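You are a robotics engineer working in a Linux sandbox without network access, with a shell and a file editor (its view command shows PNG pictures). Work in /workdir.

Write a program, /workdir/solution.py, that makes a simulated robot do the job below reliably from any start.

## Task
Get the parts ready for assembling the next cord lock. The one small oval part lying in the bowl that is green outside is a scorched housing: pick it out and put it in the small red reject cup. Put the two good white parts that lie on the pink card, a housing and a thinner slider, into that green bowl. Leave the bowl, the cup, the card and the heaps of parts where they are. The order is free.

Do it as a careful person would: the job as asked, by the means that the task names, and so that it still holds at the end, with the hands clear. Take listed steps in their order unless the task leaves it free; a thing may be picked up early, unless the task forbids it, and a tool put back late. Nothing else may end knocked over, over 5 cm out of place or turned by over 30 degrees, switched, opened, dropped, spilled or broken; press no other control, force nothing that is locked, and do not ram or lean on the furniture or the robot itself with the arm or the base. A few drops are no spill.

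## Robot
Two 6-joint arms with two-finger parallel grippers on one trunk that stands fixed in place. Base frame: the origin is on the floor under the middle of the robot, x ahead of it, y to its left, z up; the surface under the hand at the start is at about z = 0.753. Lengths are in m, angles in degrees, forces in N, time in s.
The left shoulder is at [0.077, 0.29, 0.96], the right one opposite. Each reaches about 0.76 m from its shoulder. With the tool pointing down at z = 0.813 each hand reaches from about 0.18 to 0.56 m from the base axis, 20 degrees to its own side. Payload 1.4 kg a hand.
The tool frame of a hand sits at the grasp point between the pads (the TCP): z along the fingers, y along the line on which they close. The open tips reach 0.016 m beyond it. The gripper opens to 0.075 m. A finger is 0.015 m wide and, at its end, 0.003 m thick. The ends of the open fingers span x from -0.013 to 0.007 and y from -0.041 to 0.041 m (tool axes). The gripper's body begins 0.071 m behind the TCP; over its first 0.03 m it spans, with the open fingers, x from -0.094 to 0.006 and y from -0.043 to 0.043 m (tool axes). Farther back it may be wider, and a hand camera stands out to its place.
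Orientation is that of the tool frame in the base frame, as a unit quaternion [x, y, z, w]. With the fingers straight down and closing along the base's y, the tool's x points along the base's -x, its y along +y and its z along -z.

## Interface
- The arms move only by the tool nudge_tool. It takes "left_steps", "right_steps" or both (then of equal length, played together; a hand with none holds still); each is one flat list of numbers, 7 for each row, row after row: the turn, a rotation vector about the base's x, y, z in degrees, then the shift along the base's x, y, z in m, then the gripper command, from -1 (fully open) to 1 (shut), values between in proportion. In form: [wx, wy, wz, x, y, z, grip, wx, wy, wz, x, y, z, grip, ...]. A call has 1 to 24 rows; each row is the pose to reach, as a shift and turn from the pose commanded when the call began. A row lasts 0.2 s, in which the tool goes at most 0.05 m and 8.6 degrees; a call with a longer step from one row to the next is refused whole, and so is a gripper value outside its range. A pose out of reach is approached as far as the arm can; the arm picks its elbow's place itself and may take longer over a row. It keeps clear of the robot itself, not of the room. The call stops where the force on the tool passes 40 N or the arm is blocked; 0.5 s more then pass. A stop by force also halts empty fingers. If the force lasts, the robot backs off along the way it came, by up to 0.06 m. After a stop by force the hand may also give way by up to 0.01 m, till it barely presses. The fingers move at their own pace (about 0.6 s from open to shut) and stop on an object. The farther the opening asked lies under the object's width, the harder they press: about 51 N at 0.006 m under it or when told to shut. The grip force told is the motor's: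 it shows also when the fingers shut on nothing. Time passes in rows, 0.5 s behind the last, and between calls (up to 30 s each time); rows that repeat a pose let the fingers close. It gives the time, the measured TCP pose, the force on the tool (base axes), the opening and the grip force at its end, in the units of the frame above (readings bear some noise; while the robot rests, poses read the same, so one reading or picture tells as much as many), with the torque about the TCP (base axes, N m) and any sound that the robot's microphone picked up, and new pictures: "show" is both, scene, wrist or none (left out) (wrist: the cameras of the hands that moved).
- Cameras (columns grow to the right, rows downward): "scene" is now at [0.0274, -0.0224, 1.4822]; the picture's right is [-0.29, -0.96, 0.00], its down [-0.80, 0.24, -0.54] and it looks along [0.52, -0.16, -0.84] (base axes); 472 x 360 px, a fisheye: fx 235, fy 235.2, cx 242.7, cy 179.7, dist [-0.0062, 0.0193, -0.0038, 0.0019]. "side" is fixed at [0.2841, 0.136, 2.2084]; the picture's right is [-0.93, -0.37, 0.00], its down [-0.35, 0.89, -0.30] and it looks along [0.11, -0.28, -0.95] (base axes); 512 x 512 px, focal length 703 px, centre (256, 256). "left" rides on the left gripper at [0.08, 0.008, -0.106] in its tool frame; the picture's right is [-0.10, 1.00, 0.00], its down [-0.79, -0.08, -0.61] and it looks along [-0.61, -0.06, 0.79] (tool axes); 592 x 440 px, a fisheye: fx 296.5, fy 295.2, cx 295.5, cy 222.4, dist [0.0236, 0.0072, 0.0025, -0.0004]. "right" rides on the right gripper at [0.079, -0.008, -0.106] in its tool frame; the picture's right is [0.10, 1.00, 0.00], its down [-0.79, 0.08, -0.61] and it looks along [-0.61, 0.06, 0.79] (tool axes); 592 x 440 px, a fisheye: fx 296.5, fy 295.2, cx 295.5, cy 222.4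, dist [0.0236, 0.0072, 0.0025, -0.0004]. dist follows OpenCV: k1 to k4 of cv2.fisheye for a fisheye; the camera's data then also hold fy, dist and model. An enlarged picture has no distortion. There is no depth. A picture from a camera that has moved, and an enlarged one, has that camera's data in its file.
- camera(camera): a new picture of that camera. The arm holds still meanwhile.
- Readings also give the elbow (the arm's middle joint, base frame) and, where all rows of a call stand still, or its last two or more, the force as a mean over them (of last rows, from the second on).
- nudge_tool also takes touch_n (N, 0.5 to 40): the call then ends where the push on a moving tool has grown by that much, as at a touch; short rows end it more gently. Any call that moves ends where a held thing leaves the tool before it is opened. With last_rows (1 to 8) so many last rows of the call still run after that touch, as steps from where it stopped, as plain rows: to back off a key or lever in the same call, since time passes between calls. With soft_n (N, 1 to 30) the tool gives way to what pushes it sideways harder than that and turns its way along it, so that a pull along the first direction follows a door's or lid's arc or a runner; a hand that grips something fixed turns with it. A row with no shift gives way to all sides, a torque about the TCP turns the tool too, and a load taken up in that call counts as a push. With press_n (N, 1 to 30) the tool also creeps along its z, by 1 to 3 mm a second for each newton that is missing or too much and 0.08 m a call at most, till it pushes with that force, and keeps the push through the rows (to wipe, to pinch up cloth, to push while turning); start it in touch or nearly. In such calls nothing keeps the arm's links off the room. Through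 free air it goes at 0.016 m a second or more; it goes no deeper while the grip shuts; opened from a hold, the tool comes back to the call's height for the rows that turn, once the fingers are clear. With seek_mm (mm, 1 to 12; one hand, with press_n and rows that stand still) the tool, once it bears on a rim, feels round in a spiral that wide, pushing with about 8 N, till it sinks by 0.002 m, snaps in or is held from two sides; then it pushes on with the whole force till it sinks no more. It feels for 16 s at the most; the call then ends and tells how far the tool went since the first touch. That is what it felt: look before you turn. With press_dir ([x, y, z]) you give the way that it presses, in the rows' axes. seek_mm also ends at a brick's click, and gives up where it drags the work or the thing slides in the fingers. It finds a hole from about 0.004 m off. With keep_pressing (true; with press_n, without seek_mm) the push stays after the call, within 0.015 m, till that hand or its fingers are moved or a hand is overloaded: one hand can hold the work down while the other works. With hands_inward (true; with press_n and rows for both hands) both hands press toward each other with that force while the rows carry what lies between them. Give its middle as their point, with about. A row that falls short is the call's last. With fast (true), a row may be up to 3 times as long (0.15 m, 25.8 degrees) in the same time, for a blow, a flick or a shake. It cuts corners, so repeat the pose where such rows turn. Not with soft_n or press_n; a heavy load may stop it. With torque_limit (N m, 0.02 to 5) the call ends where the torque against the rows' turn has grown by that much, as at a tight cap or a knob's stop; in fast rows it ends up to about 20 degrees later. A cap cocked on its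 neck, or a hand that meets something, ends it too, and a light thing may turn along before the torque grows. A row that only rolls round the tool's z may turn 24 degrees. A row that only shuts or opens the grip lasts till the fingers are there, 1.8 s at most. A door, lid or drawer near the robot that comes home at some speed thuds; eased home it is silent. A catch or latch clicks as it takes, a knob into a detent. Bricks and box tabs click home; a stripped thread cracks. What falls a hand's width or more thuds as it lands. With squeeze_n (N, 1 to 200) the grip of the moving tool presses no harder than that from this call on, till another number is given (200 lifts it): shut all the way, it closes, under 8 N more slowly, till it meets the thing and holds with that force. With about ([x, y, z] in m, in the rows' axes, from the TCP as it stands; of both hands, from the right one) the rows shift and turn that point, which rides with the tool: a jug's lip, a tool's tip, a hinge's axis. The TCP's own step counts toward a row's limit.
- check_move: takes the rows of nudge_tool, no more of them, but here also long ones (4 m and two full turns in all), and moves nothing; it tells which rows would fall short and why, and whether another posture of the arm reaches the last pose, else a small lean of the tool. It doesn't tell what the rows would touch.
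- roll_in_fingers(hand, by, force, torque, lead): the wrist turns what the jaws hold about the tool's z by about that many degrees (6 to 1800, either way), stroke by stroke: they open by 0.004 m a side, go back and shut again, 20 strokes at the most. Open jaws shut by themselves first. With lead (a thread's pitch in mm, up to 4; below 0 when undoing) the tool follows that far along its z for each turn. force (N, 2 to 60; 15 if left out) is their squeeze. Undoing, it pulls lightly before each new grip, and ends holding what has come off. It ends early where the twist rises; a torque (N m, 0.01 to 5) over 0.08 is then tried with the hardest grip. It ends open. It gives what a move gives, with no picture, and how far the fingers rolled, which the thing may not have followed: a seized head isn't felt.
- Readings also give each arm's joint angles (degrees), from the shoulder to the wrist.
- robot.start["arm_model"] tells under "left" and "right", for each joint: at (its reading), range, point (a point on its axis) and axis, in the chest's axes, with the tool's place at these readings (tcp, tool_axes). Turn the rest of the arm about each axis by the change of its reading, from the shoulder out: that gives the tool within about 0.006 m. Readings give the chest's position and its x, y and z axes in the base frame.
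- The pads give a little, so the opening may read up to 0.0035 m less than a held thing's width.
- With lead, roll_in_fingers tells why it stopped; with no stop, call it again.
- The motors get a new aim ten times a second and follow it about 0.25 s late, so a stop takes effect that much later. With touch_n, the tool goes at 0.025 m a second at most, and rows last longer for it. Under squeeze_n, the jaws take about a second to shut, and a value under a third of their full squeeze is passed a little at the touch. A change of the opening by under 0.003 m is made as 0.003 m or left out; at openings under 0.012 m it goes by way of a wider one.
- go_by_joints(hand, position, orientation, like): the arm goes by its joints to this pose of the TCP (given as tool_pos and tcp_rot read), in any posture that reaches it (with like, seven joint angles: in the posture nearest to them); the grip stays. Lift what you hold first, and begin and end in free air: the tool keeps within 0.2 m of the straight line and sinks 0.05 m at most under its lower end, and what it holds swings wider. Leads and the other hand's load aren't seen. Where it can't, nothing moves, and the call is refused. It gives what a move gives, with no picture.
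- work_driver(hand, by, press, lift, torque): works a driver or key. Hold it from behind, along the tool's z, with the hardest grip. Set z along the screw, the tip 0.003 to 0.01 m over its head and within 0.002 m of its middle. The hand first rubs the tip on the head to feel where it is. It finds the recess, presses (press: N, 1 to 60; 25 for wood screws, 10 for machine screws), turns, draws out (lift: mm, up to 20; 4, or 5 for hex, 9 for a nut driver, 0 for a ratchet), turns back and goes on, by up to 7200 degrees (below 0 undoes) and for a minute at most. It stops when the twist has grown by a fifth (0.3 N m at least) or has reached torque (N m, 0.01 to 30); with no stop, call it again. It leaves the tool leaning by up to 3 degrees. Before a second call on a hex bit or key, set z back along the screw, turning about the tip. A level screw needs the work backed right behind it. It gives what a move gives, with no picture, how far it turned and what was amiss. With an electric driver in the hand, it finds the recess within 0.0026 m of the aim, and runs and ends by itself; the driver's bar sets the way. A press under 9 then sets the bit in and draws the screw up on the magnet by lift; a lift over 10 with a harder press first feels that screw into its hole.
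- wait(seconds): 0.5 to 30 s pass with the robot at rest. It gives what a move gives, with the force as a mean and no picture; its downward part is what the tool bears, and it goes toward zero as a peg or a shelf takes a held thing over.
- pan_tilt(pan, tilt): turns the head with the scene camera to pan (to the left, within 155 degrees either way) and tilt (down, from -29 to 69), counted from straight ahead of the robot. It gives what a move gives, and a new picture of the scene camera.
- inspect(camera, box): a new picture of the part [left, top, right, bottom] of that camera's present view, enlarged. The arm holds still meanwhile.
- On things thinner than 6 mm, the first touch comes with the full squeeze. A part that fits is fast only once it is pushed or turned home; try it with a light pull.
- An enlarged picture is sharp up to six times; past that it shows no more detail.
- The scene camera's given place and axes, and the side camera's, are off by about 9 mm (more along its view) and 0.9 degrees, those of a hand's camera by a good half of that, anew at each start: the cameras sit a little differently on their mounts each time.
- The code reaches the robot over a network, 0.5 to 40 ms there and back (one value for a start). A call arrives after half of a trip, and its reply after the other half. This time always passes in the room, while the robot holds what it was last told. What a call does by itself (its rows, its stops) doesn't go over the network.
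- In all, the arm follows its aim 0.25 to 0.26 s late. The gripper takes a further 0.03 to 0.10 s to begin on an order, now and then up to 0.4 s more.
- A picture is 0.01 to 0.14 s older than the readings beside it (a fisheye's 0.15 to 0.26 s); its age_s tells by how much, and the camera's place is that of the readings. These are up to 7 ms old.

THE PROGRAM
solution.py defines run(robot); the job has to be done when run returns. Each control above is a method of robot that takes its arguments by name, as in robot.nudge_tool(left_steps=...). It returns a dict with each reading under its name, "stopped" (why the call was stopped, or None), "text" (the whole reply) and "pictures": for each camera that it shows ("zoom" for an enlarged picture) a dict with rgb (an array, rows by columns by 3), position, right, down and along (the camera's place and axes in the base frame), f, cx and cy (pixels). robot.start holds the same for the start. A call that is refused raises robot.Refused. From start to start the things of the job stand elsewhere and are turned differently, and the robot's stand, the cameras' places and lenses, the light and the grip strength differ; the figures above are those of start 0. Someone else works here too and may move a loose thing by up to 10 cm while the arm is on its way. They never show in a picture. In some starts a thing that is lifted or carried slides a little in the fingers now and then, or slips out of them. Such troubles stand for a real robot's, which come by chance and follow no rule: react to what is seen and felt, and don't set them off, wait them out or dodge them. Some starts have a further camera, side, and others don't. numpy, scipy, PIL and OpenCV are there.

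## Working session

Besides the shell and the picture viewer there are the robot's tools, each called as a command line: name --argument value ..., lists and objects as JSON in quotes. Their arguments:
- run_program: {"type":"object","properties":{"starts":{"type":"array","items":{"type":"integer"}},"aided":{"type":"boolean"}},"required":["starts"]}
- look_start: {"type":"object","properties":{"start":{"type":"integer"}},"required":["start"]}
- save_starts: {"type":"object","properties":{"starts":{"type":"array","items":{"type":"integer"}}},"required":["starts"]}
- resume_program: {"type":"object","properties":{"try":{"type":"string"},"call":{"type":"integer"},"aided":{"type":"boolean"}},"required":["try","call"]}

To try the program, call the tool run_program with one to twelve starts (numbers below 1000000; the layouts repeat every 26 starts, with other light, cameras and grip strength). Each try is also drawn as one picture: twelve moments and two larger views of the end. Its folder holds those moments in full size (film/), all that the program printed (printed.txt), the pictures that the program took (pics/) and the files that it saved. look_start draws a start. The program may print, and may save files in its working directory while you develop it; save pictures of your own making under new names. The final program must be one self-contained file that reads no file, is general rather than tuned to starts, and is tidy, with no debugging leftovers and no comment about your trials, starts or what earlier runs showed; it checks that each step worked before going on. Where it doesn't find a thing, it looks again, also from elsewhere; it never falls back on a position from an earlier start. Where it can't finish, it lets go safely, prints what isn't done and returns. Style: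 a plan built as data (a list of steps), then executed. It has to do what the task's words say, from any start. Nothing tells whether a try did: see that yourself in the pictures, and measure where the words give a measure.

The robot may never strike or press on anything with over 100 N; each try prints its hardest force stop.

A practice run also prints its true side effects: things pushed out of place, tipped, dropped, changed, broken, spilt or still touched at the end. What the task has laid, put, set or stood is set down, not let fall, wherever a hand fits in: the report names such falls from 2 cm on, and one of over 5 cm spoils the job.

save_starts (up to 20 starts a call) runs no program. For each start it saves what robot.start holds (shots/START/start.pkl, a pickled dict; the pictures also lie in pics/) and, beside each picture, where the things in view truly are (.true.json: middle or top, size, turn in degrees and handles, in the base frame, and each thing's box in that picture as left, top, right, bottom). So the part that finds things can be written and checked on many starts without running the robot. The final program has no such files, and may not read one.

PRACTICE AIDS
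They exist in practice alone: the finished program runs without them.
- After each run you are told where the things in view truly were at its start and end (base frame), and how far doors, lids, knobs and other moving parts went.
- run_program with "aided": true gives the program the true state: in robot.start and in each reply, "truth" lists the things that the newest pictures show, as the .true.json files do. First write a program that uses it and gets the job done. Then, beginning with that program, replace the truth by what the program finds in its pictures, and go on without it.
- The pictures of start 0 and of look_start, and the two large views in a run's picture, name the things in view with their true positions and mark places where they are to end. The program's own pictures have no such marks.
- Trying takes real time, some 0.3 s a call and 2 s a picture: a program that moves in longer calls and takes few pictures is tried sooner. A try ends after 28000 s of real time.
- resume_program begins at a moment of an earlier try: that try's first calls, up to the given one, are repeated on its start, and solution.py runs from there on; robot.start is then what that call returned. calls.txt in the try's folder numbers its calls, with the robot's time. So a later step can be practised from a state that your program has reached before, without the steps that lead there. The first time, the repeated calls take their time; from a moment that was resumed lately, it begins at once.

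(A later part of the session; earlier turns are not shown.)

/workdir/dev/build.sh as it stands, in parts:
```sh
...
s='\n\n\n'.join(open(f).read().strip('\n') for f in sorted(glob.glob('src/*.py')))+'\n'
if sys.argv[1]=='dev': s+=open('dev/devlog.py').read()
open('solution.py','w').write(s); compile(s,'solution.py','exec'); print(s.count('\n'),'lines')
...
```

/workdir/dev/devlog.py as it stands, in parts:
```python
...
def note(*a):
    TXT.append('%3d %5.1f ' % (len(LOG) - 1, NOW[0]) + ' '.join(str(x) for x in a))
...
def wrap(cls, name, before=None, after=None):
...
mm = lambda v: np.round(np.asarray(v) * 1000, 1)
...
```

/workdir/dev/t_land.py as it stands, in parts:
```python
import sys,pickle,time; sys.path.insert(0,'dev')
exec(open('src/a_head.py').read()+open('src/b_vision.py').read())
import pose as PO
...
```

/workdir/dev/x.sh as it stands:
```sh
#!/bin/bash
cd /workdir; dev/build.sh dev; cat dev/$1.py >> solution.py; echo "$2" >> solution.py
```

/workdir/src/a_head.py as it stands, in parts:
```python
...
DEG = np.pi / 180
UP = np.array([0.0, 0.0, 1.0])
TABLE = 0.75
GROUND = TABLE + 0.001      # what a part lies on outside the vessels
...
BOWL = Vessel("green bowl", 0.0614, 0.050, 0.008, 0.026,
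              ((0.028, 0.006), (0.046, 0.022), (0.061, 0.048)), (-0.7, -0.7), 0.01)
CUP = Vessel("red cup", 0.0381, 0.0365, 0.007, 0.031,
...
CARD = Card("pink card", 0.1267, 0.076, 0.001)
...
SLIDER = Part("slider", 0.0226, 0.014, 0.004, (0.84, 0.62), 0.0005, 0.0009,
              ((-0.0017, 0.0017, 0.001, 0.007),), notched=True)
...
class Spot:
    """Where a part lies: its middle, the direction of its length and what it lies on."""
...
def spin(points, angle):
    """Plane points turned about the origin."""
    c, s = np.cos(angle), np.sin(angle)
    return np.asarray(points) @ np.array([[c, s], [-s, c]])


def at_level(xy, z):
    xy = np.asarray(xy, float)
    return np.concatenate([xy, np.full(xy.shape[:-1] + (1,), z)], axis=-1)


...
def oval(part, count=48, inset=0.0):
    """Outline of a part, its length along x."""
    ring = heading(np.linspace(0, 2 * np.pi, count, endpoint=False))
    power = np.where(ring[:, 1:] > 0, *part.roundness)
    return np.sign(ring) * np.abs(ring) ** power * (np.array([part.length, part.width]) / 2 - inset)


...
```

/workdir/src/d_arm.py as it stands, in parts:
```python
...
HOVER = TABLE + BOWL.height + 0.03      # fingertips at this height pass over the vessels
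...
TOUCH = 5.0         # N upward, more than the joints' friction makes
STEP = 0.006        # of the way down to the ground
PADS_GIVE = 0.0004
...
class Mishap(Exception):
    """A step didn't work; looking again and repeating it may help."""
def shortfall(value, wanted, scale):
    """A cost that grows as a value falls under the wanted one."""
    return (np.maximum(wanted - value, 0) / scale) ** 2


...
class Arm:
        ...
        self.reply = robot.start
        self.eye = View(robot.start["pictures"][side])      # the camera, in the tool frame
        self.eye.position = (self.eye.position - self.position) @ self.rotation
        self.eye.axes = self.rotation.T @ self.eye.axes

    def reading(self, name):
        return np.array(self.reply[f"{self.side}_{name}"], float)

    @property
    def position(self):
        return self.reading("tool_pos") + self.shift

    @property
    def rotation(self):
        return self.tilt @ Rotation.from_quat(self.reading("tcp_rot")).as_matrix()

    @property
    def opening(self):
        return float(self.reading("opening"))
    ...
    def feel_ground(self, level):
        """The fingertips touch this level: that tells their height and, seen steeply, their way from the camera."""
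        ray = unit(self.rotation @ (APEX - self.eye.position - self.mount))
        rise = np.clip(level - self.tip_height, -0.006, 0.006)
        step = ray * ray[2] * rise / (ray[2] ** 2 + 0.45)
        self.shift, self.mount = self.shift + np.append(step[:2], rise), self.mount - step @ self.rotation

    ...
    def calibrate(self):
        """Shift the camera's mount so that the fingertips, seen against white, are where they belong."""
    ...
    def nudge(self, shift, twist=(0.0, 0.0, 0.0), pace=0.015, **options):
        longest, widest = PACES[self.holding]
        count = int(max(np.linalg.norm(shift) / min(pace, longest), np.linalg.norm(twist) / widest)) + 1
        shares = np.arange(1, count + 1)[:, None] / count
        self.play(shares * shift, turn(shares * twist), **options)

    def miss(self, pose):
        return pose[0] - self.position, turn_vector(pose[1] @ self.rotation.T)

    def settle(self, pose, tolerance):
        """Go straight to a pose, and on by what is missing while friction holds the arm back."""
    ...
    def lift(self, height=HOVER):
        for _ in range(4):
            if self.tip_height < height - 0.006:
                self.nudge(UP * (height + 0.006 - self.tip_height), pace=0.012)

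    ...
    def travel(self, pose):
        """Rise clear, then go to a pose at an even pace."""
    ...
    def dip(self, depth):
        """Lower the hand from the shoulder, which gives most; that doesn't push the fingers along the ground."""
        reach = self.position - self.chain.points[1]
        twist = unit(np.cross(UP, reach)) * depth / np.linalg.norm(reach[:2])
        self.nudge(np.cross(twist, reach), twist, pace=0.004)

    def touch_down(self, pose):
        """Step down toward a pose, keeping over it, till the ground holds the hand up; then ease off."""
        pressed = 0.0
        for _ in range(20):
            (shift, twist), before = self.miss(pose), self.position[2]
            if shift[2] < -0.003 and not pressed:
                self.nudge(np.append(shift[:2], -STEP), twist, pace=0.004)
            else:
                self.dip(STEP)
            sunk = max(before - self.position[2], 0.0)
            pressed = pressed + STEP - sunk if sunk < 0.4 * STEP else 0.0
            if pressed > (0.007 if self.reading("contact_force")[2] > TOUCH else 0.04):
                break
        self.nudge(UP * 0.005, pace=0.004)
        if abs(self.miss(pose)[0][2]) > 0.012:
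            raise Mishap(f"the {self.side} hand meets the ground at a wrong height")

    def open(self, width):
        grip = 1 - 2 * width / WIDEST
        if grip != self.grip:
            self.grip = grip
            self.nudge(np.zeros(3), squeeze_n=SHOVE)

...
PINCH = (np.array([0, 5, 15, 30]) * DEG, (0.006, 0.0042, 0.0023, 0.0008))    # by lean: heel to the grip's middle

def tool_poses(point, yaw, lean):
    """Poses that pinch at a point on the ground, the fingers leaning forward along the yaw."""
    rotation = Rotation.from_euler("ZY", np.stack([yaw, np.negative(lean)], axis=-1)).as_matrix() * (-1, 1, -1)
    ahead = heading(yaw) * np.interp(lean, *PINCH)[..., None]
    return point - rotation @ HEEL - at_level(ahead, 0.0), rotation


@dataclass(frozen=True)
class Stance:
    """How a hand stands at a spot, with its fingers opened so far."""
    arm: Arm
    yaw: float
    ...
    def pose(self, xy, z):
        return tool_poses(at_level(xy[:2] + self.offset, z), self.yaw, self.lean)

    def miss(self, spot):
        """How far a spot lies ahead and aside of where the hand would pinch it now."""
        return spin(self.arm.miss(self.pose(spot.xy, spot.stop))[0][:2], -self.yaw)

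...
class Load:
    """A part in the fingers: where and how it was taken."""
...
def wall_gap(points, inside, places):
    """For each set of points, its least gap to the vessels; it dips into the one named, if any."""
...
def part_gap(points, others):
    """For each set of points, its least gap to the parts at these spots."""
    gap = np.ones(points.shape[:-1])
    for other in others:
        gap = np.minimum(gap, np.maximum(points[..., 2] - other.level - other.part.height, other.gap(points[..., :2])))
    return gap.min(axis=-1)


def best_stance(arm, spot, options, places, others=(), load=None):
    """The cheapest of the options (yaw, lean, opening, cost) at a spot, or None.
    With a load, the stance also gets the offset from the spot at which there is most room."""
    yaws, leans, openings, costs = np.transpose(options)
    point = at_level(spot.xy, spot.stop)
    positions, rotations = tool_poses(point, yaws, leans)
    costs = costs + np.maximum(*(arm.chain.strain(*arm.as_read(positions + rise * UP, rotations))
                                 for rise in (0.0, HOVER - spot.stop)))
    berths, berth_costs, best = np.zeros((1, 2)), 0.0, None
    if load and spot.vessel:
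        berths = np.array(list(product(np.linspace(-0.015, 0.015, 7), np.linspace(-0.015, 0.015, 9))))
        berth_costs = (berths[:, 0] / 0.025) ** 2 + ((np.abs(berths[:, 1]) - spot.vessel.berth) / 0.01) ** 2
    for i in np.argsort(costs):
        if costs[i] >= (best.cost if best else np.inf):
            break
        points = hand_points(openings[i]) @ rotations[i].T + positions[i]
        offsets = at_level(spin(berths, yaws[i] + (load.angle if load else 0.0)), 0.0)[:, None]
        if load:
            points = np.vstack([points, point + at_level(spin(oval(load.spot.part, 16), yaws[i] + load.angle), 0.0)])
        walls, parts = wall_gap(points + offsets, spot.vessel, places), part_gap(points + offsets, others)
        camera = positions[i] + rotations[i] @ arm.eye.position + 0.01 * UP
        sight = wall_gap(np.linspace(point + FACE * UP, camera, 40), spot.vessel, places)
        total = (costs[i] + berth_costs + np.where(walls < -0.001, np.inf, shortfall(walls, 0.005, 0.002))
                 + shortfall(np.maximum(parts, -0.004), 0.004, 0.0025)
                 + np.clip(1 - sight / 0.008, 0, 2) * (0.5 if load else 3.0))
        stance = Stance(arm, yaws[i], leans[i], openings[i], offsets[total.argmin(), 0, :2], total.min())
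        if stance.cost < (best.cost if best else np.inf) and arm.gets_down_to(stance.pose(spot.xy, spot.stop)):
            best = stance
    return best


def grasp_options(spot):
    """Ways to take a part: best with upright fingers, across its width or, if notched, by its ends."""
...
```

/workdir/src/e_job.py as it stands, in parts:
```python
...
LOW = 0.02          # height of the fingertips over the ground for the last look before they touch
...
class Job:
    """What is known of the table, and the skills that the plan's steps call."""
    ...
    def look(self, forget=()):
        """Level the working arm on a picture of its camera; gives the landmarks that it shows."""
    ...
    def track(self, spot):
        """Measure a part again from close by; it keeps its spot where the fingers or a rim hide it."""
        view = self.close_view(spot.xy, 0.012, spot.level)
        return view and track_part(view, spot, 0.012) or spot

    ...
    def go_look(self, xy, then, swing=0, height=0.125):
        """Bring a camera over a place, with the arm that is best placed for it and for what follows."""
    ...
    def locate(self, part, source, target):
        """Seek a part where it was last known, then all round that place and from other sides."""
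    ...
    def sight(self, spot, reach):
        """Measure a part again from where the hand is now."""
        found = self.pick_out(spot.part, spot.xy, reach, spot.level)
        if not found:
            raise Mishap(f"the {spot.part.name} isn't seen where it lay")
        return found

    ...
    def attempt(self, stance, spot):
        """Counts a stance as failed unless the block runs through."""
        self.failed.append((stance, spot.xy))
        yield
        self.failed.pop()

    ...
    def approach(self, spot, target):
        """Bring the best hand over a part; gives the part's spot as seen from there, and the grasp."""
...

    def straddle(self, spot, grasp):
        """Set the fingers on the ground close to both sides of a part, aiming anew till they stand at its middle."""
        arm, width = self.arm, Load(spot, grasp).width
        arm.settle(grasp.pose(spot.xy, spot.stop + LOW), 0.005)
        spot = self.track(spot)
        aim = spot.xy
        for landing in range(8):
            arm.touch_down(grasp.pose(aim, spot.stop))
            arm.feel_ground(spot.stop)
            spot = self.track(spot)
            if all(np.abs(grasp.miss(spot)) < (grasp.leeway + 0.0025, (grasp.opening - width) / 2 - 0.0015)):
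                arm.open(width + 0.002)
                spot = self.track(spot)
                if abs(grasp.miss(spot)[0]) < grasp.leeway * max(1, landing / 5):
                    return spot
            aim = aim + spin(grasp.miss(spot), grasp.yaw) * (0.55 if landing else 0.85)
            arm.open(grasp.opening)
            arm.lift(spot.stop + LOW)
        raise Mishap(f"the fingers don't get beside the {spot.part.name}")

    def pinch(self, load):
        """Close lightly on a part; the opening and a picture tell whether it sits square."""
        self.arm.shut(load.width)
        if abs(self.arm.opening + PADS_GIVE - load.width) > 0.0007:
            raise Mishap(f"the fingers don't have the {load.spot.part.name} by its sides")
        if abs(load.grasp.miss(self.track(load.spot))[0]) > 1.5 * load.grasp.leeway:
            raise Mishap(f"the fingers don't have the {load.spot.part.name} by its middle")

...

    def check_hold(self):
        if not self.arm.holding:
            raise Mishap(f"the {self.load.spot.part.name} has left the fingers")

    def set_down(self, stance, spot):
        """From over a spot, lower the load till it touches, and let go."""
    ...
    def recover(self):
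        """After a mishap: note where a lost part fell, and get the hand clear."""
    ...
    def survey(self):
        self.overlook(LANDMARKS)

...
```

View /workdir/dev/m1.png

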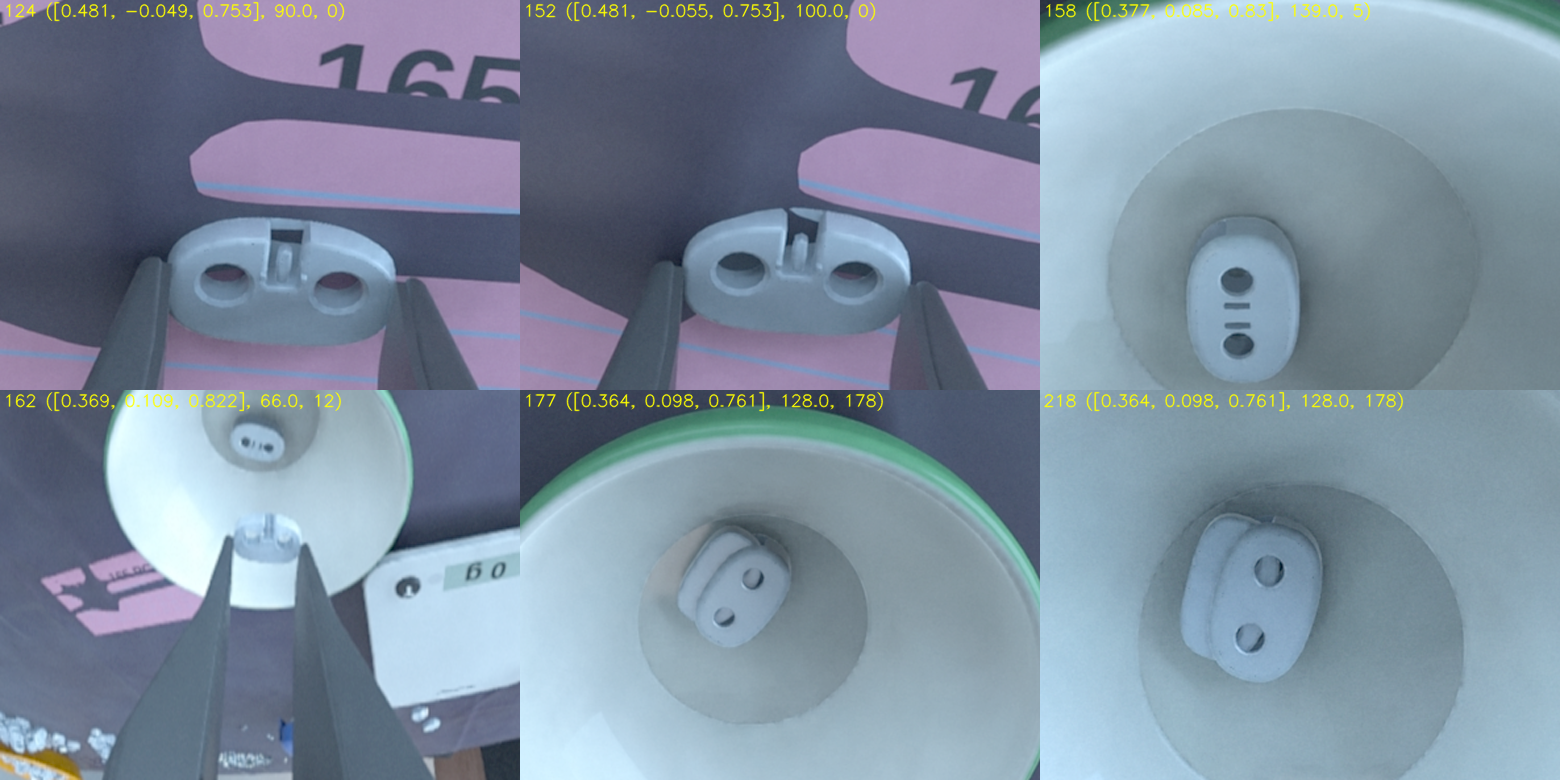

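```bash
cd /workdir && python - <<'E'
p='src/d_arm.py'; s=open(p).read()
a=s.index('    def touch_down'); b=s.index('    def open(self')
s=s[:a]+'''    def touch_down(self, pose):
        """Step down toward a pose, keeping over it, till the ground holds the hand up; then ease off.

        Empty fingers are set down firmly, a held part only just."""
        pressed = 0.0
        for _ in range(20):
            (shift, twist), before = self.miss(pose), self.position[2]
            if self.holding and shift[2] > (-0.004 if pressed else -0.001):
                break
            if shift[2] < -0.003 and not pressed:
                self.nudge(np.append(shift[:2], -STEP), twist, pace=0.004)
            else:
                self.dip(STEP)
            sunk = max(before - self.position[2], 0.0)
            pressed = pressed + STEP - sunk if sunk < 0.4 * STEP else 0.0
            if pressed > (0.007 if self.reading("contact_force")[2] > TOUCH else 0.04):
                break
        self.nudge(UP * 0.005, pace=0.004)
        if abs(self.miss(pose)[0][2]) > 0.012:
            raise Mishap(f"the {self.side} hand meets the ground at a wrong height")

'''+s[b:]
s=s.replace('''        berths = np.array(list(product(np.linspace(-0.015, 0.015, 7), np.linspace(-0.015, 0.015, 9))))
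''','''        berths = np.array(list(product(np.linspace(-0.015, 0.015, 7), np.linspace(-0.018, 0.018, 9))))
''')
s=s.replace('''        if load:
            points = np.vstack([points, point + at_level(spin(oval(load.spot.part, 16), yaws[i] + load.angle), 0.0)])
        walls, parts = wall_gap(points + offsets, spot.vessel, places), part_gap(points + offsets, others)
''','''        walls, parts = wall_gap(points + offsets, spot.vessel, places), part_gap(points + offsets, others)
        if load:
            rim = point + at_level(spin(oval(load.spot.part, 16), yaws[i] + load.angle), 0.0) + offsets
            walls = np.minimum(walls, wall_gap(rim, spot.vessel, places) + 0.002)
            parts = np.minimum(parts, part_gap(rim, others) - 0.005)
''')
s=s.replace("shortfall(np.maximum(parts, -0.004), 0.004, 0.0025)","shortfall(np.maximum(parts, -0.007), 0.004, 0.003)")
open(p,'w').write(s)
p='src/a_head.py'; s=open(p).read()
s=s.replace("(-0.7, -0.7), 0.01)","(-0.7, -0.7), 0.0135)")
open(p,'w').write(s)
E
cat > dev/x_lift.py <<'E'

def slim(r): return {k: v for k, v in r.items() if k != 'pictures'}
def _run(robot):
    job = Job(robot); job.survey(); job.go_look(job.places[CARD], job.places[CARD]); job.calibrate()
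    arm = job.arm; job.arms = [arm]; g = None; out = []
    for mode in MODES:
        try:
            if g is None:
                job.failed.clear()
                spot, g = job.approach(job.locate(SLIDER, CARD, CARD), BOWL)
                if any(np.abs(spin(spot.xy - job.places[CARD][:2], -job.places[CARD][2])) > (0.06, 0.034)): break
                spot = job.straddle(spot, g); out.append(f'\nL{g.lean / DEG:.0f}')
            load = Load(spot, g); job.pinch(load); spot = job.track(spot)
            out.append('%s r%.1f %.1f/%.0f' % (mode, mm(g.miss(spot)[0] + np.interp(g.lean, *PINCH)), arm.opening * 1000, arm.reading('gripper_force')))
            LIFT[mode](arm); job.check_hold()
            aim = job.places[CARD][:2] + (-0.01, -0.01)
            arm.settle(g.pose(aim, spot.stop + 0.018), 0.006)
            arm.touch_down(g.pose(aim, spot.stop)); arm.open(load.width + 0.005)
            spot = job.track(replace(spot, xy=aim)); job.spots[SLIDER] = spot
            arm.touch_down(g.pose(spot.xy, spot.stop)); arm.feel_ground(spot.stop); arm.open(load.width + 0.002); spot = job.track(spot)
            if abs(g.miss(spot)[0]) > g.leeway or abs(spot.yaw - g.yaw - Load(spot, g).angle) > 6 * DEG:
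                arm.open(g.opening); arm.lift(); g = None
            out.append('|')
        except Mishap as e:
            out.append('!!' + str(e)[-75:][:0] + ('LOST ' + str(e)[34:41] + ' z%.0f' % ((arm.tip_height - TABLE) * 1000) if 'left the tool' in str(e) else str(e)[-12:])); job.recover(); g = None
    print(*out)
LIFT = dict(a=lambda arm: arm.nudge(UP * 0.048), b=lambda arm: arm.nudge(UP * 0.036, pace=0.003), c=lambda arm: arm.dip(-0.036))
E
dev/x.sh x_lift "MODES='abc'*6"
```

```text
1563 lines
```

run_program --starts '[33,35,28,31]' --aided true

```text
start 33: the program ran to its end; ended at 596 s after 521 calls; force stops 0; side effects: none; picture: runs/033_start33/film.png
truly, at the start (base frame, m): scorched cord lock housing middle [0.48, 0.0, 0.761], turned 90.0 degrees; reject cup middle [0.436, -0.176, 0.768], turned -92.0 degrees; cord lock housing middle [0.58, -0.11, 0.754], turned 90.0 degrees; weighing bowl middle [0.48, 0.0, 0.775], turned 90.0 degrees; cord lock slider middle [0.581, -0.15, 0.753], turned 90.0 degrees; cord lock housing middle [0.82, -0.663, 0.768], turned 10.0 degrees; cord lock housing middle [0.795, -0.656, 0.766], turned -152.0 degrees; cord lock housing middle [0.82, -0.627, 0.763], turned 168.0 degrees; cord lock housing middle [0.809, -0.638, 0.769], turned 123.0 degrees; cord lock housing middle [0.833, -0.638, 0.767], turned 174.0 degrees; cord lock housing middle [0.792, -0.629, 0.765], turned 139.0 degrees; cord lock housing middle [0.762, -0.656, 0.759], turned -32.0 degrees; cord lock housing middle [0.781, -0.676, 0.766], turned -59.0 degrees; cord lock housing middle [0.814, -0.615, 0.77], turned 23.0 degrees; cord lock housing middle [0.802, -0.586, 0.757], turned -139.0 degrees; cord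 lock housing middle [0.792, -0.607, 0.76], turned 6.0 degrees
truly, at the end (base frame, m): scorched cord lock housing middle [0.48, 0.0, 0.761], turned 90.0 degrees; reject cup middle [0.436, -0.176, 0.768], turned -92.0 degrees; cord lock housing middle [0.58, -0.11, 0.754], turned 90.0 degrees; weighing bowl middle [0.48, 0.0, 0.775], turned 90.0 degrees; cord lock slider middle [0.57, -0.161, 0.753], turned 87.0 degrees; cord lock housing middle [0.781, -0.621, 0.753], turned 145.0 degrees; cord lock housing middle [0.82, -0.663, 0.768], turned 10.0 degrees; cord lock housing middle [0.795, -0.656, 0.766], turned -152.0 degrees; cord lock housing middle [0.82, -0.627, 0.763], turned 168.0 degrees; cord lock housing middle [0.809, -0.638, 0.769], turned 123.0 degrees; cord lock housing middle [0.833, -0.638, 0.767], turned 174.0 degrees; cord lock housing middle [0.792, -0.629, 0.765], turned 139.0 degrees; cord lock housing middle [0.762, -0.656, 0.759], turned -32.0 degrees; cord lock housing middle [0.781, -0.676, 0.766], turned -59.0 degrees; cord lock housing middle [0.814, -0.615, 0.77], turned 23.0 degrees; cord lock housing middle [0.802, -0.586, 0.757], turned -139.0 degrees

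L20 a r2.6 22.3/5 !!LOST row 6 ( z12 
L20 b r1.4 22.1/6 | c r2.1 22.1/6 | 
L20 a r1.1 22.1/6 | b r2.0 22.1/6 | c r1.5 22.1/6 | a r1.9 22.1/6 | b r2.1 22.1/6 | 
L20 c r-0.1 21.9/6 | a r-0.5 22.4/2 | b r1.5 22.1/7 | !!by its sides 
L20 a r1.3 22.1/6 | b r0.8 22.1/6 | c r1.6 22.1/7 | a r0.1 22.3/5 | 
L20 b r0.4 22.3/6 | c r0.9 22.3/7 |
robot s 596, calls 497, real s 1662

start 35: the program ran to its end; ended at 567 s after 519 calls; force stops 0; side effects: none; picture: runs/033_start35/film.png
truly, at the start (base frame, m): scorched cord lock housing middle [0.38, 0.1, 0.761], turned 90.0 degrees; reject cup middle [0.265, -0.17, 0.768], turned 101.0 degrees; cord lock housing middle [0.48, -0.01, 0.754], turned 90.0 degrees; weighing bowl middle [0.38, 0.1, 0.775], turned 90.0 degrees; cord lock slider middle [0.481, -0.05, 0.753], turned 90.0 degrees; cord lock housing middle [0.72, -0.563, 0.768], turned 10.0 degrees; cord lock housing middle [0.694, -0.556, 0.766], turned -152.0 degrees; cord lock housing middle [0.72, -0.527, 0.763], turned 168.0 degrees; cord lock housing middle [0.709, -0.539, 0.769], turned 123.0 degrees; cord lock housing middle [0.733, -0.538, 0.767], turned 174.0 degrees; cord lock housing middle [0.692, -0.529, 0.765], turned 139.0 degrees; cord lock housing middle [0.662, -0.557, 0.759], turned -32.0 degrees; cord lock housing middle [0.681, -0.577, 0.766], turned -59.0 degrees; cord lock housing middle [0.714, -0.515, 0.77], turned 23.0 degrees; cord lock housing middle [0.702, -0.486, 0.757], turned -139.0 degrees; cord lock housing middle [0.691, -0.507, 0.76], turned 6.0 degrees
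truly, at the end (base frame, m): scorched cord lock housing middle [0.38, 0.1, 0.761], turned 90.0 degrees; reject cup middle [0.265, -0.17, 0.768], turned 101.0 degrees; cord lock housing middle [0.48, -0.01, 0.754], turned 90.0 degrees; weighing bowl middle [0.38, 0.1, 0.775], turned 90.0 degrees; cord lock slider middle [0.471, -0.061, 0.753], turned 71.0 degrees; cord lock housing middle [0.681, -0.521, 0.753], turned 145.0 degrees; cord lock housing middle [0.72, -0.563, 0.768], turned 10.0 degrees; cord lock housing middle [0.694, -0.556, 0.766], turned -152.0 degrees; cord lock housing middle [0.72, -0.527, 0.763], turned 168.0 degrees; cord lock housing middle [0.709, -0.539, 0.769], turned 123.0 degrees; cord lock housing middle [0.733, -0.538, 0.767], turned 174.0 degrees; cord lock housing middle [0.692, -0.529, 0.765], turned 139.0 degrees; cord lock housing middle [0.662, -0.557, 0.759], turned -32.0 degrees; cord lock housing middle [0.681, -0.577, 0.766], turned -59.0 degrees; cord lock housing middle [0.714, -0.515, 0.77], turned 23.0 degrees; cord lock housing middle [0.702, -0.486, 0.757], turned -139.0 degrees

L10 a r4.6 22.0/6 !!LOST row 7 ( z19 
L5 b r4.9 22.0/6 | 
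L5 c r5.8 22.2/4 | 
L5 a r4.3 22.0/7 | b r4.5 22.2/5 | 
L5 c r3.6 22.6/2 | a r2.8 22.2/4 | b r3.3 22.2/5 | 
L5 c r3.7 22.0/6 | 
L5 a r2.7 22.2/4 | b r2.1 22.2/5 | c r2.8 22.0/6 | a r2.9 22.0/6 | b r2.5 22.2/5 | c r2.5 22.2/5 | a r2.2 22.0/6 | b r2.2 22.2/5 | c r2.4 22.2/5 |
robot s 567, calls 491, real s 1638

start 28: the program ran to its end; ended at 591 s after 524 calls; force stops 0; side effects: none; picture: runs/033_start28/film.png
truly, at the start (base frame, m): scorched cord lock housing middle [0.43, 0.05, 0.761], turned 90.0 degrees; reject cup middle [0.333, -0.137, 0.768], turned -126.0 degrees; cord lock housing middle [0.53, -0.06, 0.754], turned 90.0 degrees; weighing bowl middle [0.43, 0.05, 0.775], turned 90.0 degrees; cord lock slider middle [0.531, -0.1, 0.753], turned 90.0 degrees; cord lock housing middle [0.77, -0.613, 0.768], turned 10.0 degrees; cord lock housing middle [0.744, -0.606, 0.766], turned -152.0 degrees; cord lock housing middle [0.759, -0.589, 0.769], turned 123.0 degrees; cord lock housing middle [0.783, -0.588, 0.767], turned 174.0 degrees; cord lock housing middle [0.742, -0.579, 0.765], turned 139.0 degrees; cord lock housing middle [0.712, -0.607, 0.759], turned -32.0 degrees; cord lock housing middle [0.731, -0.627, 0.766], turned -59.0 degrees; cord lock housing middle [0.764, -0.565, 0.77], turned 23.0 degrees; cord lock housing middle [0.752, -0.536, 0.757], turned -139.0 degrees; cord lock housing middle [0.741, -0.557, 0.76], turned 6.0 degrees; cord lock housing middle [0.724, -0.614, 0.768], turned 114.0 degrees
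truly, at the end (base frame, m): scorched cord lock housing middle [0.43, 0.05, 0.761], turned 90.0 degrees; reject cup middle [0.333, -0.137, 0.768], turned -126.0 degrees; cord lock housing middle [0.53, -0.06, 0.754], turned 90.0 degrees; weighing bowl middle [0.43, 0.05, 0.775], turned 90.0 degrees; cord lock slider middle [0.517, -0.11, 0.753], turned 110.0 degrees; cord lock housing middle [0.77, -0.613, 0.768], turned 10.0 degrees; cord lock housing middle [0.744, -0.606, 0.766], turned -152.0 degrees; cord lock housing middle [0.759, -0.589, 0.769], turned 123.0 degrees; cord lock housing middle [0.783, -0.588, 0.767], turned 174.0 degrees; cord lock housing middle [0.742, -0.579, 0.765], turned 139.0 degrees; cord lock housing middle [0.712, -0.607, 0.759], turned -32.0 degrees; cord lock housing middle [0.764, -0.565, 0.77], turned 23.0 degrees; cord lock housing middle [0.752, -0.536, 0.757], turned -139.0 degrees; cord lock housing middle [0.741, -0.557, 0.76], turned 6.0 degrees; cord lock housing middle [0.724, -0.614, 0.768], turned 114.0 degrees; cord lock housing middle [0.759, -0.533, 0.763], turned -93.0 degrees

L15 a r1.7 22.2/7 | 
L10 b r4.9 22.2/7 !!LOST row 11  z10 
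L10 c r2.0 22.2/7 | 
L10 a r2.1 22.2/5 | b r2.4 22.2/7 | c r3.8 22.2/6 | 
L10 a r5.5 22.2/5 !!LOST row 7 ( z22 
L10 b r2.2 22.2/6 | c r2.3 22.6/2 | a r1.5 22.2/5 | b r1.6 22.2/6 | c r2.7 22.6/2 | a r1.4 22.2/4 | b r1.3 21.8/7 | c r1.9 22.6/3 | a r2.8 22.2/5 | 
L10 b r2.9 22.2/6 | c r2.5 22.2/6 |
robot s 591, calls 496, real s 1706

start 31: the program ran to its end; ended at 600 s after 520 calls; force stops 0; side effects: none; picture: runs/033_start31/film.png
truly, at the start (base frame, m): scorched cord lock housing middle [0.38, 0.1, 0.761], turned 90.0 degrees; reject cup middle [0.31, -0.154, 0.768], turned 54.0 degrees; cord lock housing middle [0.48, -0.01, 0.754], turned 90.0 degrees; weighing bowl middle [0.38, 0.1, 0.775], turned 90.0 degrees; cord lock slider middle [0.481, -0.05, 0.753], turned 90.0 degrees; cord lock housing middle [0.72, -0.563, 0.768], turned 10.0 degrees; cord lock housing middle [0.695, -0.556, 0.766], turned -152.0 degrees; cord lock housing middle [0.72, -0.527, 0.763], turned 168.0 degrees; cord lock housing middle [0.709, -0.538, 0.769], turned 123.0 degrees; cord lock housing middle [0.733, -0.538, 0.767], turned 174.0 degrees; cord lock housing middle [0.692, -0.529, 0.765], turned 139.0 degrees; cord lock housing middle [0.662, -0.556, 0.759], turned -32.0 degrees; cord lock housing middle [0.681, -0.576, 0.766], turned -59.0 degrees; cord lock housing middle [0.714, -0.515, 0.77], turned 23.0 degrees; cord lock housing middle [0.702, -0.486, 0.757], turned -139.0 degrees; cord lock housing middle [0.692, -0.507, 0.76], turned 6.0 degrees
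truly, at the end (base frame, m): scorched cord lock housing middle [0.38, 0.1, 0.761], turned 90.0 degrees; reject cup middle [0.31, -0.154, 0.768], turned 54.0 degrees; cord lock housing middle [0.48, -0.01, 0.754], turned 90.0 degrees; weighing bowl middle [0.38, 0.1, 0.775], turned 90.0 degrees; cord lock slider middle [0.471, -0.059, 0.753], turned 113.0 degrees; cord lock housing middle [0.72, -0.563, 0.768], turned 10.0 degrees; cord lock housing middle [0.695, -0.556, 0.766], turned -152.0 degrees; cord lock housing middle [0.72, -0.527, 0.763], turned 168.0 degrees; cord lock housing middle [0.709, -0.538, 0.769], turned 123.0 degrees; cord lock housing middle [0.733, -0.538, 0.767], turned 174.0 degrees; cord lock housing middle [0.692, -0.529, 0.765], turned 139.0 degrees; cord lock housing middle [0.662, -0.556, 0.759], turned -32.0 degrees; cord lock housing middle [0.681, -0.576, 0.766], turned -59.0 degrees; cord lock housing middle [0.714, -0.515, 0.77], turned 23.0 degrees; cord lock housing middle [0.702, -0.486, 0.757], turned -139.0 degrees; cord lock housing middle [0.692, -0.507, 0.76], turned 6.0 degrees

L5 a r6.0 22.4/2 | 
L5 b r2.8 22.1/7 | 
L5 c r5.0 22.1/6 | 
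L5 a r2.1 22.1/6 | 
L5 b r4.3 22.1/6 | c r3.7 22.1/6 | a r4.0 22.1/6 !!LOST row 3 ( z25 
L0 b r7.1 22.1/6 | c r7.3 22.1/6 | a r7.3 22.1/6 | b r7.8 22.1/5 | c r8.5 22.1/6 | a r5.1 22.1/6 | b r4.7 22.1/6 | c r5.7 22.1/6 | a r5.2 22.1/6 | b r7.0 22.1/6 | c r6.8 22.1/4 |
robot s 600, calls 496, real s 1689
```

```bash
cd /workdir && python - <<'E'
p='src/d_arm.py'; s=open(p).read()
a=s.index('PINCH = '); b=s.index('def tool_poses')
s=s[:a]+'''# Leaning fingers reach the ground with their heel only.  By lean: how far ahead of the heel
# a thin part is best pinched, and by how much that may be missed.
PINCH_LEANS = np.array([0, 5, 10, 15, 20]) * DEG
PINCH_AHEAD = (0.0050, 0.0025, 0.0010, 0.0005, 0.0003)
PINCH_LEEWAY = (0.0028, 0.0024, 0.0018, 0.0015, 0.0013)


'''+s[b:]
s=s.replace("np.interp(lean, *PINCH)","np.interp(lean, PINCH_LEANS, PINCH_AHEAD)")
a=s.index('\n    @property\n    def leeway'); b=s.index('\n\n@dataclass(frozen=True)\nclass Load')
s=s[:a]+s[b:]
open(p,'w').write(s)
p='src/e_job.py'; s=open(p).read()
a=s.index('    def straddle'); b=s.index('    def check_hold')
s=s[:a]+'''    def close_in(self, spot, grasp, leeway):
        """Close the fingers step by step while the part is seen between them; gives its spot, and if it is held."""
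        arm, width = self.arm, Load(spot, grasp).width
        spot = self.track(spot)
        if any(np.abs(grasp.miss(spot)) > (leeway + 0.0015, (grasp.opening - width) / 2 - 0.0015)):
            return spot, False
        arm.open(width + 0.002)
        spot = self.track(spot)
        if abs(grasp.miss(spot)[0]) > leeway:
            return spot, False
        arm.shut(width)
        if abs(arm.opening + PADS_GIVE - width) > 0.0007:
            raise Mishap(f"the fingers don't have the {spot.part.name} by its sides")
        spot = self.track(spot)
        return spot, abs(grasp.miss(spot)[0]) < 1.2 * leeway

    def pinch(self, spot, grasp):
        """Set the fingers on the ground beside a part, aiming anew till they have it by its middle."""
        arm = self.arm
        arm.settle(grasp.pose(spot.xy, spot.stop + LOW), 0.005)
        spot = self.track(spot)
        aim, hold = spot.xy, spot.level + spot.part.height - spot.stop
        leeway = np.interp(grasp.lean, PINCH_LEANS, PINCH_LEEWAY) + (0.001 if hold > 0.0025 else 0.0)
        for landing in range(10):
            arm.touch_down(grasp.pose(aim, spot.stop))
            arm.feel_ground(spot.stop)
            spot, held = self.close_in(spot, grasp, leeway * max(1, landing / 6))
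            if held:
                return Load(spot, grasp)
            if abs(spot.yaw - grasp.yaw - Load(spot, grasp).angle) > 16 * DEG:
                raise Mishap(f"the {spot.part.name} has turned")
            aim = aim + spin(grasp.miss(spot), grasp.yaw) * (0.55 if landing else 0.85)
            arm.open(grasp.opening)
            arm.lift(spot.stop + LOW)
        raise Mishap(f"the fingers don't get beside the {spot.part.name}")

    def pick_up(self, spot, target):
        spot, grasp = self.approach(spot, target)
        with self.attempt(grasp, spot):
            self.load = self.pinch(spot, grasp)
            self.taken.add(spot.part)
            self.arm.lift()
            self.check_hold()

'''+s[b:]
open(p,'w').write(s)
p='dev/devlog.py'; s=open(p).read()
import re
s=re.sub(r"wrap\(Job, 'straddle'.*\n","",s)
s=re.sub(r"wrap\(Job, 'pinch', before.*\n","wrap(Job, 'pinch', after=lambda j, l, *a: note('PINCH', l.spot.part.name[:4], 'w', mm(l.width), 'lean', round(l.grasp.lean / DEG), 'rel', mm(l.grasp.miss(l.spot)[0] + np.interp(l.grasp.lean, PINCH_LEANS, PINCH_AHEAD)), 'skew', round((l.spot.yaw - l.grasp.yaw - l.angle) / DEG)))\n",s)
open(p,'w').write(s)
E
cat > dev/x_cloth.py <<'E'

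def _run(robot):
    job = Job(robot); job.survey(); job.go_look(job.places[CARD], job.places[CARD]); job.calibrate()
    arm = job.arm; job.arms = [arm]
    job.pick_up(job.locate(SLIDER, CARD, CARD), BOWL)
    spot = Spot(None, job.places[CARD][:2] + (-0.075, 0.02), 0.0, GROUND); g = job.load.grasp
    arm.travel(g.pose(spot.xy, HOVER)); job.set_down(g, spot)
    for ends, lean, sq, press in TRIALS:
        out = [f'e{ends} L{lean} sq{sq} p{press}']
        try:
            spot = job.locate(SLIDER, CARD, CARD)
            opts = [o for o in grasp_options(spot) if abs(o[1] - lean * DEG) < 0.01 and abs(np.cos(o[0] - spot.yaw + ends * np.pi / 2)) > 0.999]
            g = best_stance(arm, spot, opts, job.places, job.neighbours)
            arm.open(g.opening); arm.travel(g.pose(spot.xy, HOVER)); job.look(); spot = job.sight(spot, 0.04)
            def shut(width):
                if press: arm.dip(press / 1000)
                arm.grip = 1.0
                for ease in (0.0, 0.002, 0.002, 0.002, 0.002, 0.002):
                    arm.nudge(UP * ease, squeeze_n=sq); out.append('%.1f/%.0f/F%.0f' % (arm.opening * 1000, arm.reading('gripper_force'), arm.reading('contact_force')[2]))
                    if arm.opening < width: return
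            arm.shut = shut
            l = job.pinch(spot, g); out.append('r%.1f' % mm(g.miss(l.spot)[0]))
            arm.nudge(UP * 0.03, pace=0.002); job.check_hold(); out.append('LIFTED %.1f' % (arm.opening * 1000))
            arm.nudge(np.array([0, 0.03, 0])); arm.nudge(np.array([0, -0.03, 0])); out.append('CARRIED')
            job.load = l; job.set_down(g, spot)
        except Mishap as e:
            out.append('LOST z%.0f' % ((arm.tip_height - TABLE) * 1000) if 'left the tool' in str(e) else str(e)[-22:]); job.recover()
        print(*out)
E
dev/x.sh x_cloth "TRIALS=[(1,0,1,0),(1,0,2,0),(0,0,1,0),(0,0,2,0),(1,15,1,0),(1,15,3,0),(1,0,3,0),(0,0,3,0)]"
```

```text
1567 lines
```

run_program --starts '[22,31]' --aided true

```text
start 22: the program ran to its end; ended at 390 s after 309 calls; force stops 2, the hardest at 40 N; side effects: none; picture: runs/034_start22/film.png
truly, at the start (base frame, m): scorched cord lock housing middle [0.38, 0.1, 0.761], turned 90.0 degrees; reject cup middle [0.395, -0.189, 0.768], turned 9.0 degrees; cord lock housing middle [0.48, -0.01, 0.754], turned 90.0 degrees; weighing bowl middle [0.38, 0.1, 0.775], turned 90.0 degrees; cord lock slider middle [0.481, -0.05, 0.753], turned 90.0 degrees; cord lock housing middle [0.72, -0.563, 0.768], turned 10.0 degrees; cord lock housing middle [0.695, -0.556, 0.766], turned -152.0 degrees; cord lock housing middle [0.72, -0.527, 0.763], turned 168.0 degrees; cord lock housing middle [0.709, -0.538, 0.769], turned 123.0 degrees; cord lock housing middle [0.733, -0.538, 0.767], turned 174.0 degrees; cord lock housing middle [0.692, -0.529, 0.765], turned 139.0 degrees; cord lock housing middle [0.662, -0.556, 0.759], turned -32.0 degrees; cord lock housing middle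 [0.681, -0.576, 0.766], turned -59.0 degrees; cord lock housing middle [0.714, -0.515, 0.77], turned 23.0 degrees; cord lock housing middle [0.702, -0.486, 0.757], turned -139.0 degrees; cord lock housing middle [0.692, -0.507, 0.76], turned 6.0 degrees
truly, at the end (base frame, m): scorched cord lock housing middle [0.38, 0.1, 0.761], turned 90.0 degrees; reject cup middle [0.395, -0.189, 0.768], turned 9.0 degrees; cord lock housing middle [0.48, -0.01, 0.754], turned 90.0 degrees; weighing bowl middle [0.38, 0.1, 0.775], turned 90.0 degrees; cord lock slider middle [0.401, -0.048, 0.752], turned 94.0 degrees; cord lock housing middle [0.72, -0.563, 0.768], turned 10.0 degrees; cord lock housing middle [0.695, -0.556, 0.766], turned -152.0 degrees; cord lock housing middle [0.72, -0.527, 0.763], turned 168.0 degrees; cord lock housing middle [0.709, -0.538, 0.769], turned 123.0 degrees; cord lock housing middle [0.733, -0.538, 0.767], turned 174.0 degrees; cord lock housing middle [0.692, -0.529, 0.765], turned 139.0 degrees; cord lock housing middle [0.662, -0.556, 0.759], turned -32.0 degrees; cord lock housing middle [0.714, -0.515, 0.77], turned 23.0 degrees; cord lock housing middle [0.702, -0.486, 0.757], turned -139.0 degrees; cord lock housing middle [0.692, -0.507, 0.76], turned 6.0 degrees; cord lock housing middle [0.675, -0.564, 0.768], turned 114.0 degrees
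e1 L0 sq1 p0 24.8/2/F4 24.8/2/F6 s now the measured one
e1 L0 sq2 p0 0.0/7/F6 he slider by its sides
e0 L0 sq1 p0 0.0/13/F2 he slider by its sides
e0 L0 sq2 p0 0.0/0/F2 he slider by its sides
e1 L15 sq1 p0 21.5/2/F6 r1.7 LOST z5
e1 L15 sq3 p0 0.0/0/F4 he slider by its sides
e1 L0 sq3 p0 0.0/1/F5 he slider by its sides
e0 L0 sq3 p0 s now the measured one
robot s 390, calls 297, real s 937

start 31: the program ran to its end; ended at 194 s after 143 calls; force stops 1, the hardest at 66 N; side effects: none; picture: runs/034_start31/film.png
truly, at the start (base frame, m): scorched cord lock housing middle [0.38, 0.1, 0.761], turned 90.0 degrees; reject cup middle [0.31, -0.154, 0.768], turned 54.0 degrees; cord lock housing middle [0.48, -0.01, 0.754], turned 90.0 degrees; weighing bowl middle [0.38, 0.1, 0.775], turned 90.0 degrees; cord lock slider middle [0.481, -0.05, 0.753], turned 90.0 degrees; cord lock housing middle [0.72, -0.563, 0.768], turned 10.0 degrees; cord lock housing middle [0.695, -0.556, 0.766], turned -152.0 degrees; cord lock housing middle [0.72, -0.527, 0.763], turned 168.0 degrees; cord lock housing middle [0.709, -0.538, 0.769], turned 123.0 degrees; cord lock housing middle [0.733, -0.538, 0.767], turned 174.0 degrees; cord lock housing middle [0.692, -0.529, 0.765], turned 139.0 degrees; cord lock housing middle [0.662, -0.556, 0.759], turned -32.0 degrees; cord lock housing middle [0.681, -0.576, 0.766], turned -59.0 degrees; cord lock housing middle [0.714, -0.515, 0.77], turned 23.0 degrees; cord lock housing middle [0.702, -0.486, 0.757], turned -139.0 degrees; cord lock housing middle [0.692, -0.507, 0.76], turned 6.0 degrees
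truly, at the end (base frame, m): scorched cord lock housing middle [0.38, 0.1, 0.761], turned 90.0 degrees; reject cup middle [0.31, -0.154, 0.768], turned 54.0 degrees; cord lock housing middle [0.48, -0.01, 0.754], turned 90.0 degrees; weighing bowl middle [0.38, 0.1, 0.775], turned 90.0 degrees; cord lock slider middle [0.413, -0.039, 0.761], turned 0.0 degrees; cord lock housing middle [0.681, -0.521, 0.753], turned 145.0 degrees; cord lock housing middle [0.72, -0.563, 0.768], turned 10.0 degrees; cord lock housing middle [0.695, -0.556, 0.766], turned -152.0 degrees; cord lock housing middle [0.72, -0.527, 0.763], turned 168.0 degrees; cord lock housing middle [0.709, -0.538, 0.769], turned 123.0 degrees; cord lock housing middle [0.733, -0.538, 0.767], turned 174.0 degrees; cord lock housing middle [0.692, -0.529, 0.765], turned 139.0 degrees; cord lock housing middle [0.662, -0.556, 0.759], turned -32.0 degrees; cord lock housing middle [0.681, -0.576, 0.766], turned -59.0 degrees; cord lock housing middle [0.714, -0.515, 0.77], turned 23.0 degrees; cord lock housing middle [0.702, -0.486, 0.757], turned -139.0 degrees
e1 L0 sq1 p0 s now the measured one
Traceback (most recent call last):
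  File "solution.py", line 1562, in run
    _run(Proxy(robot))
    ~~~~^^^^^^^^^^^^^^
  File "solution.py", line 1578, in _run
    spot = job.locate(SLIDER, CARD, CARD)
  File "solution.py", line 1533, in g
    out = f(self, *a, **k)
  File "solution.py", line 1236, in locate
    raise GiveUp(f"the {part.name} can't be seen")
<run_path>.GiveUp: the slider can't be seen

robot s 193, calls 138, real s 521
```

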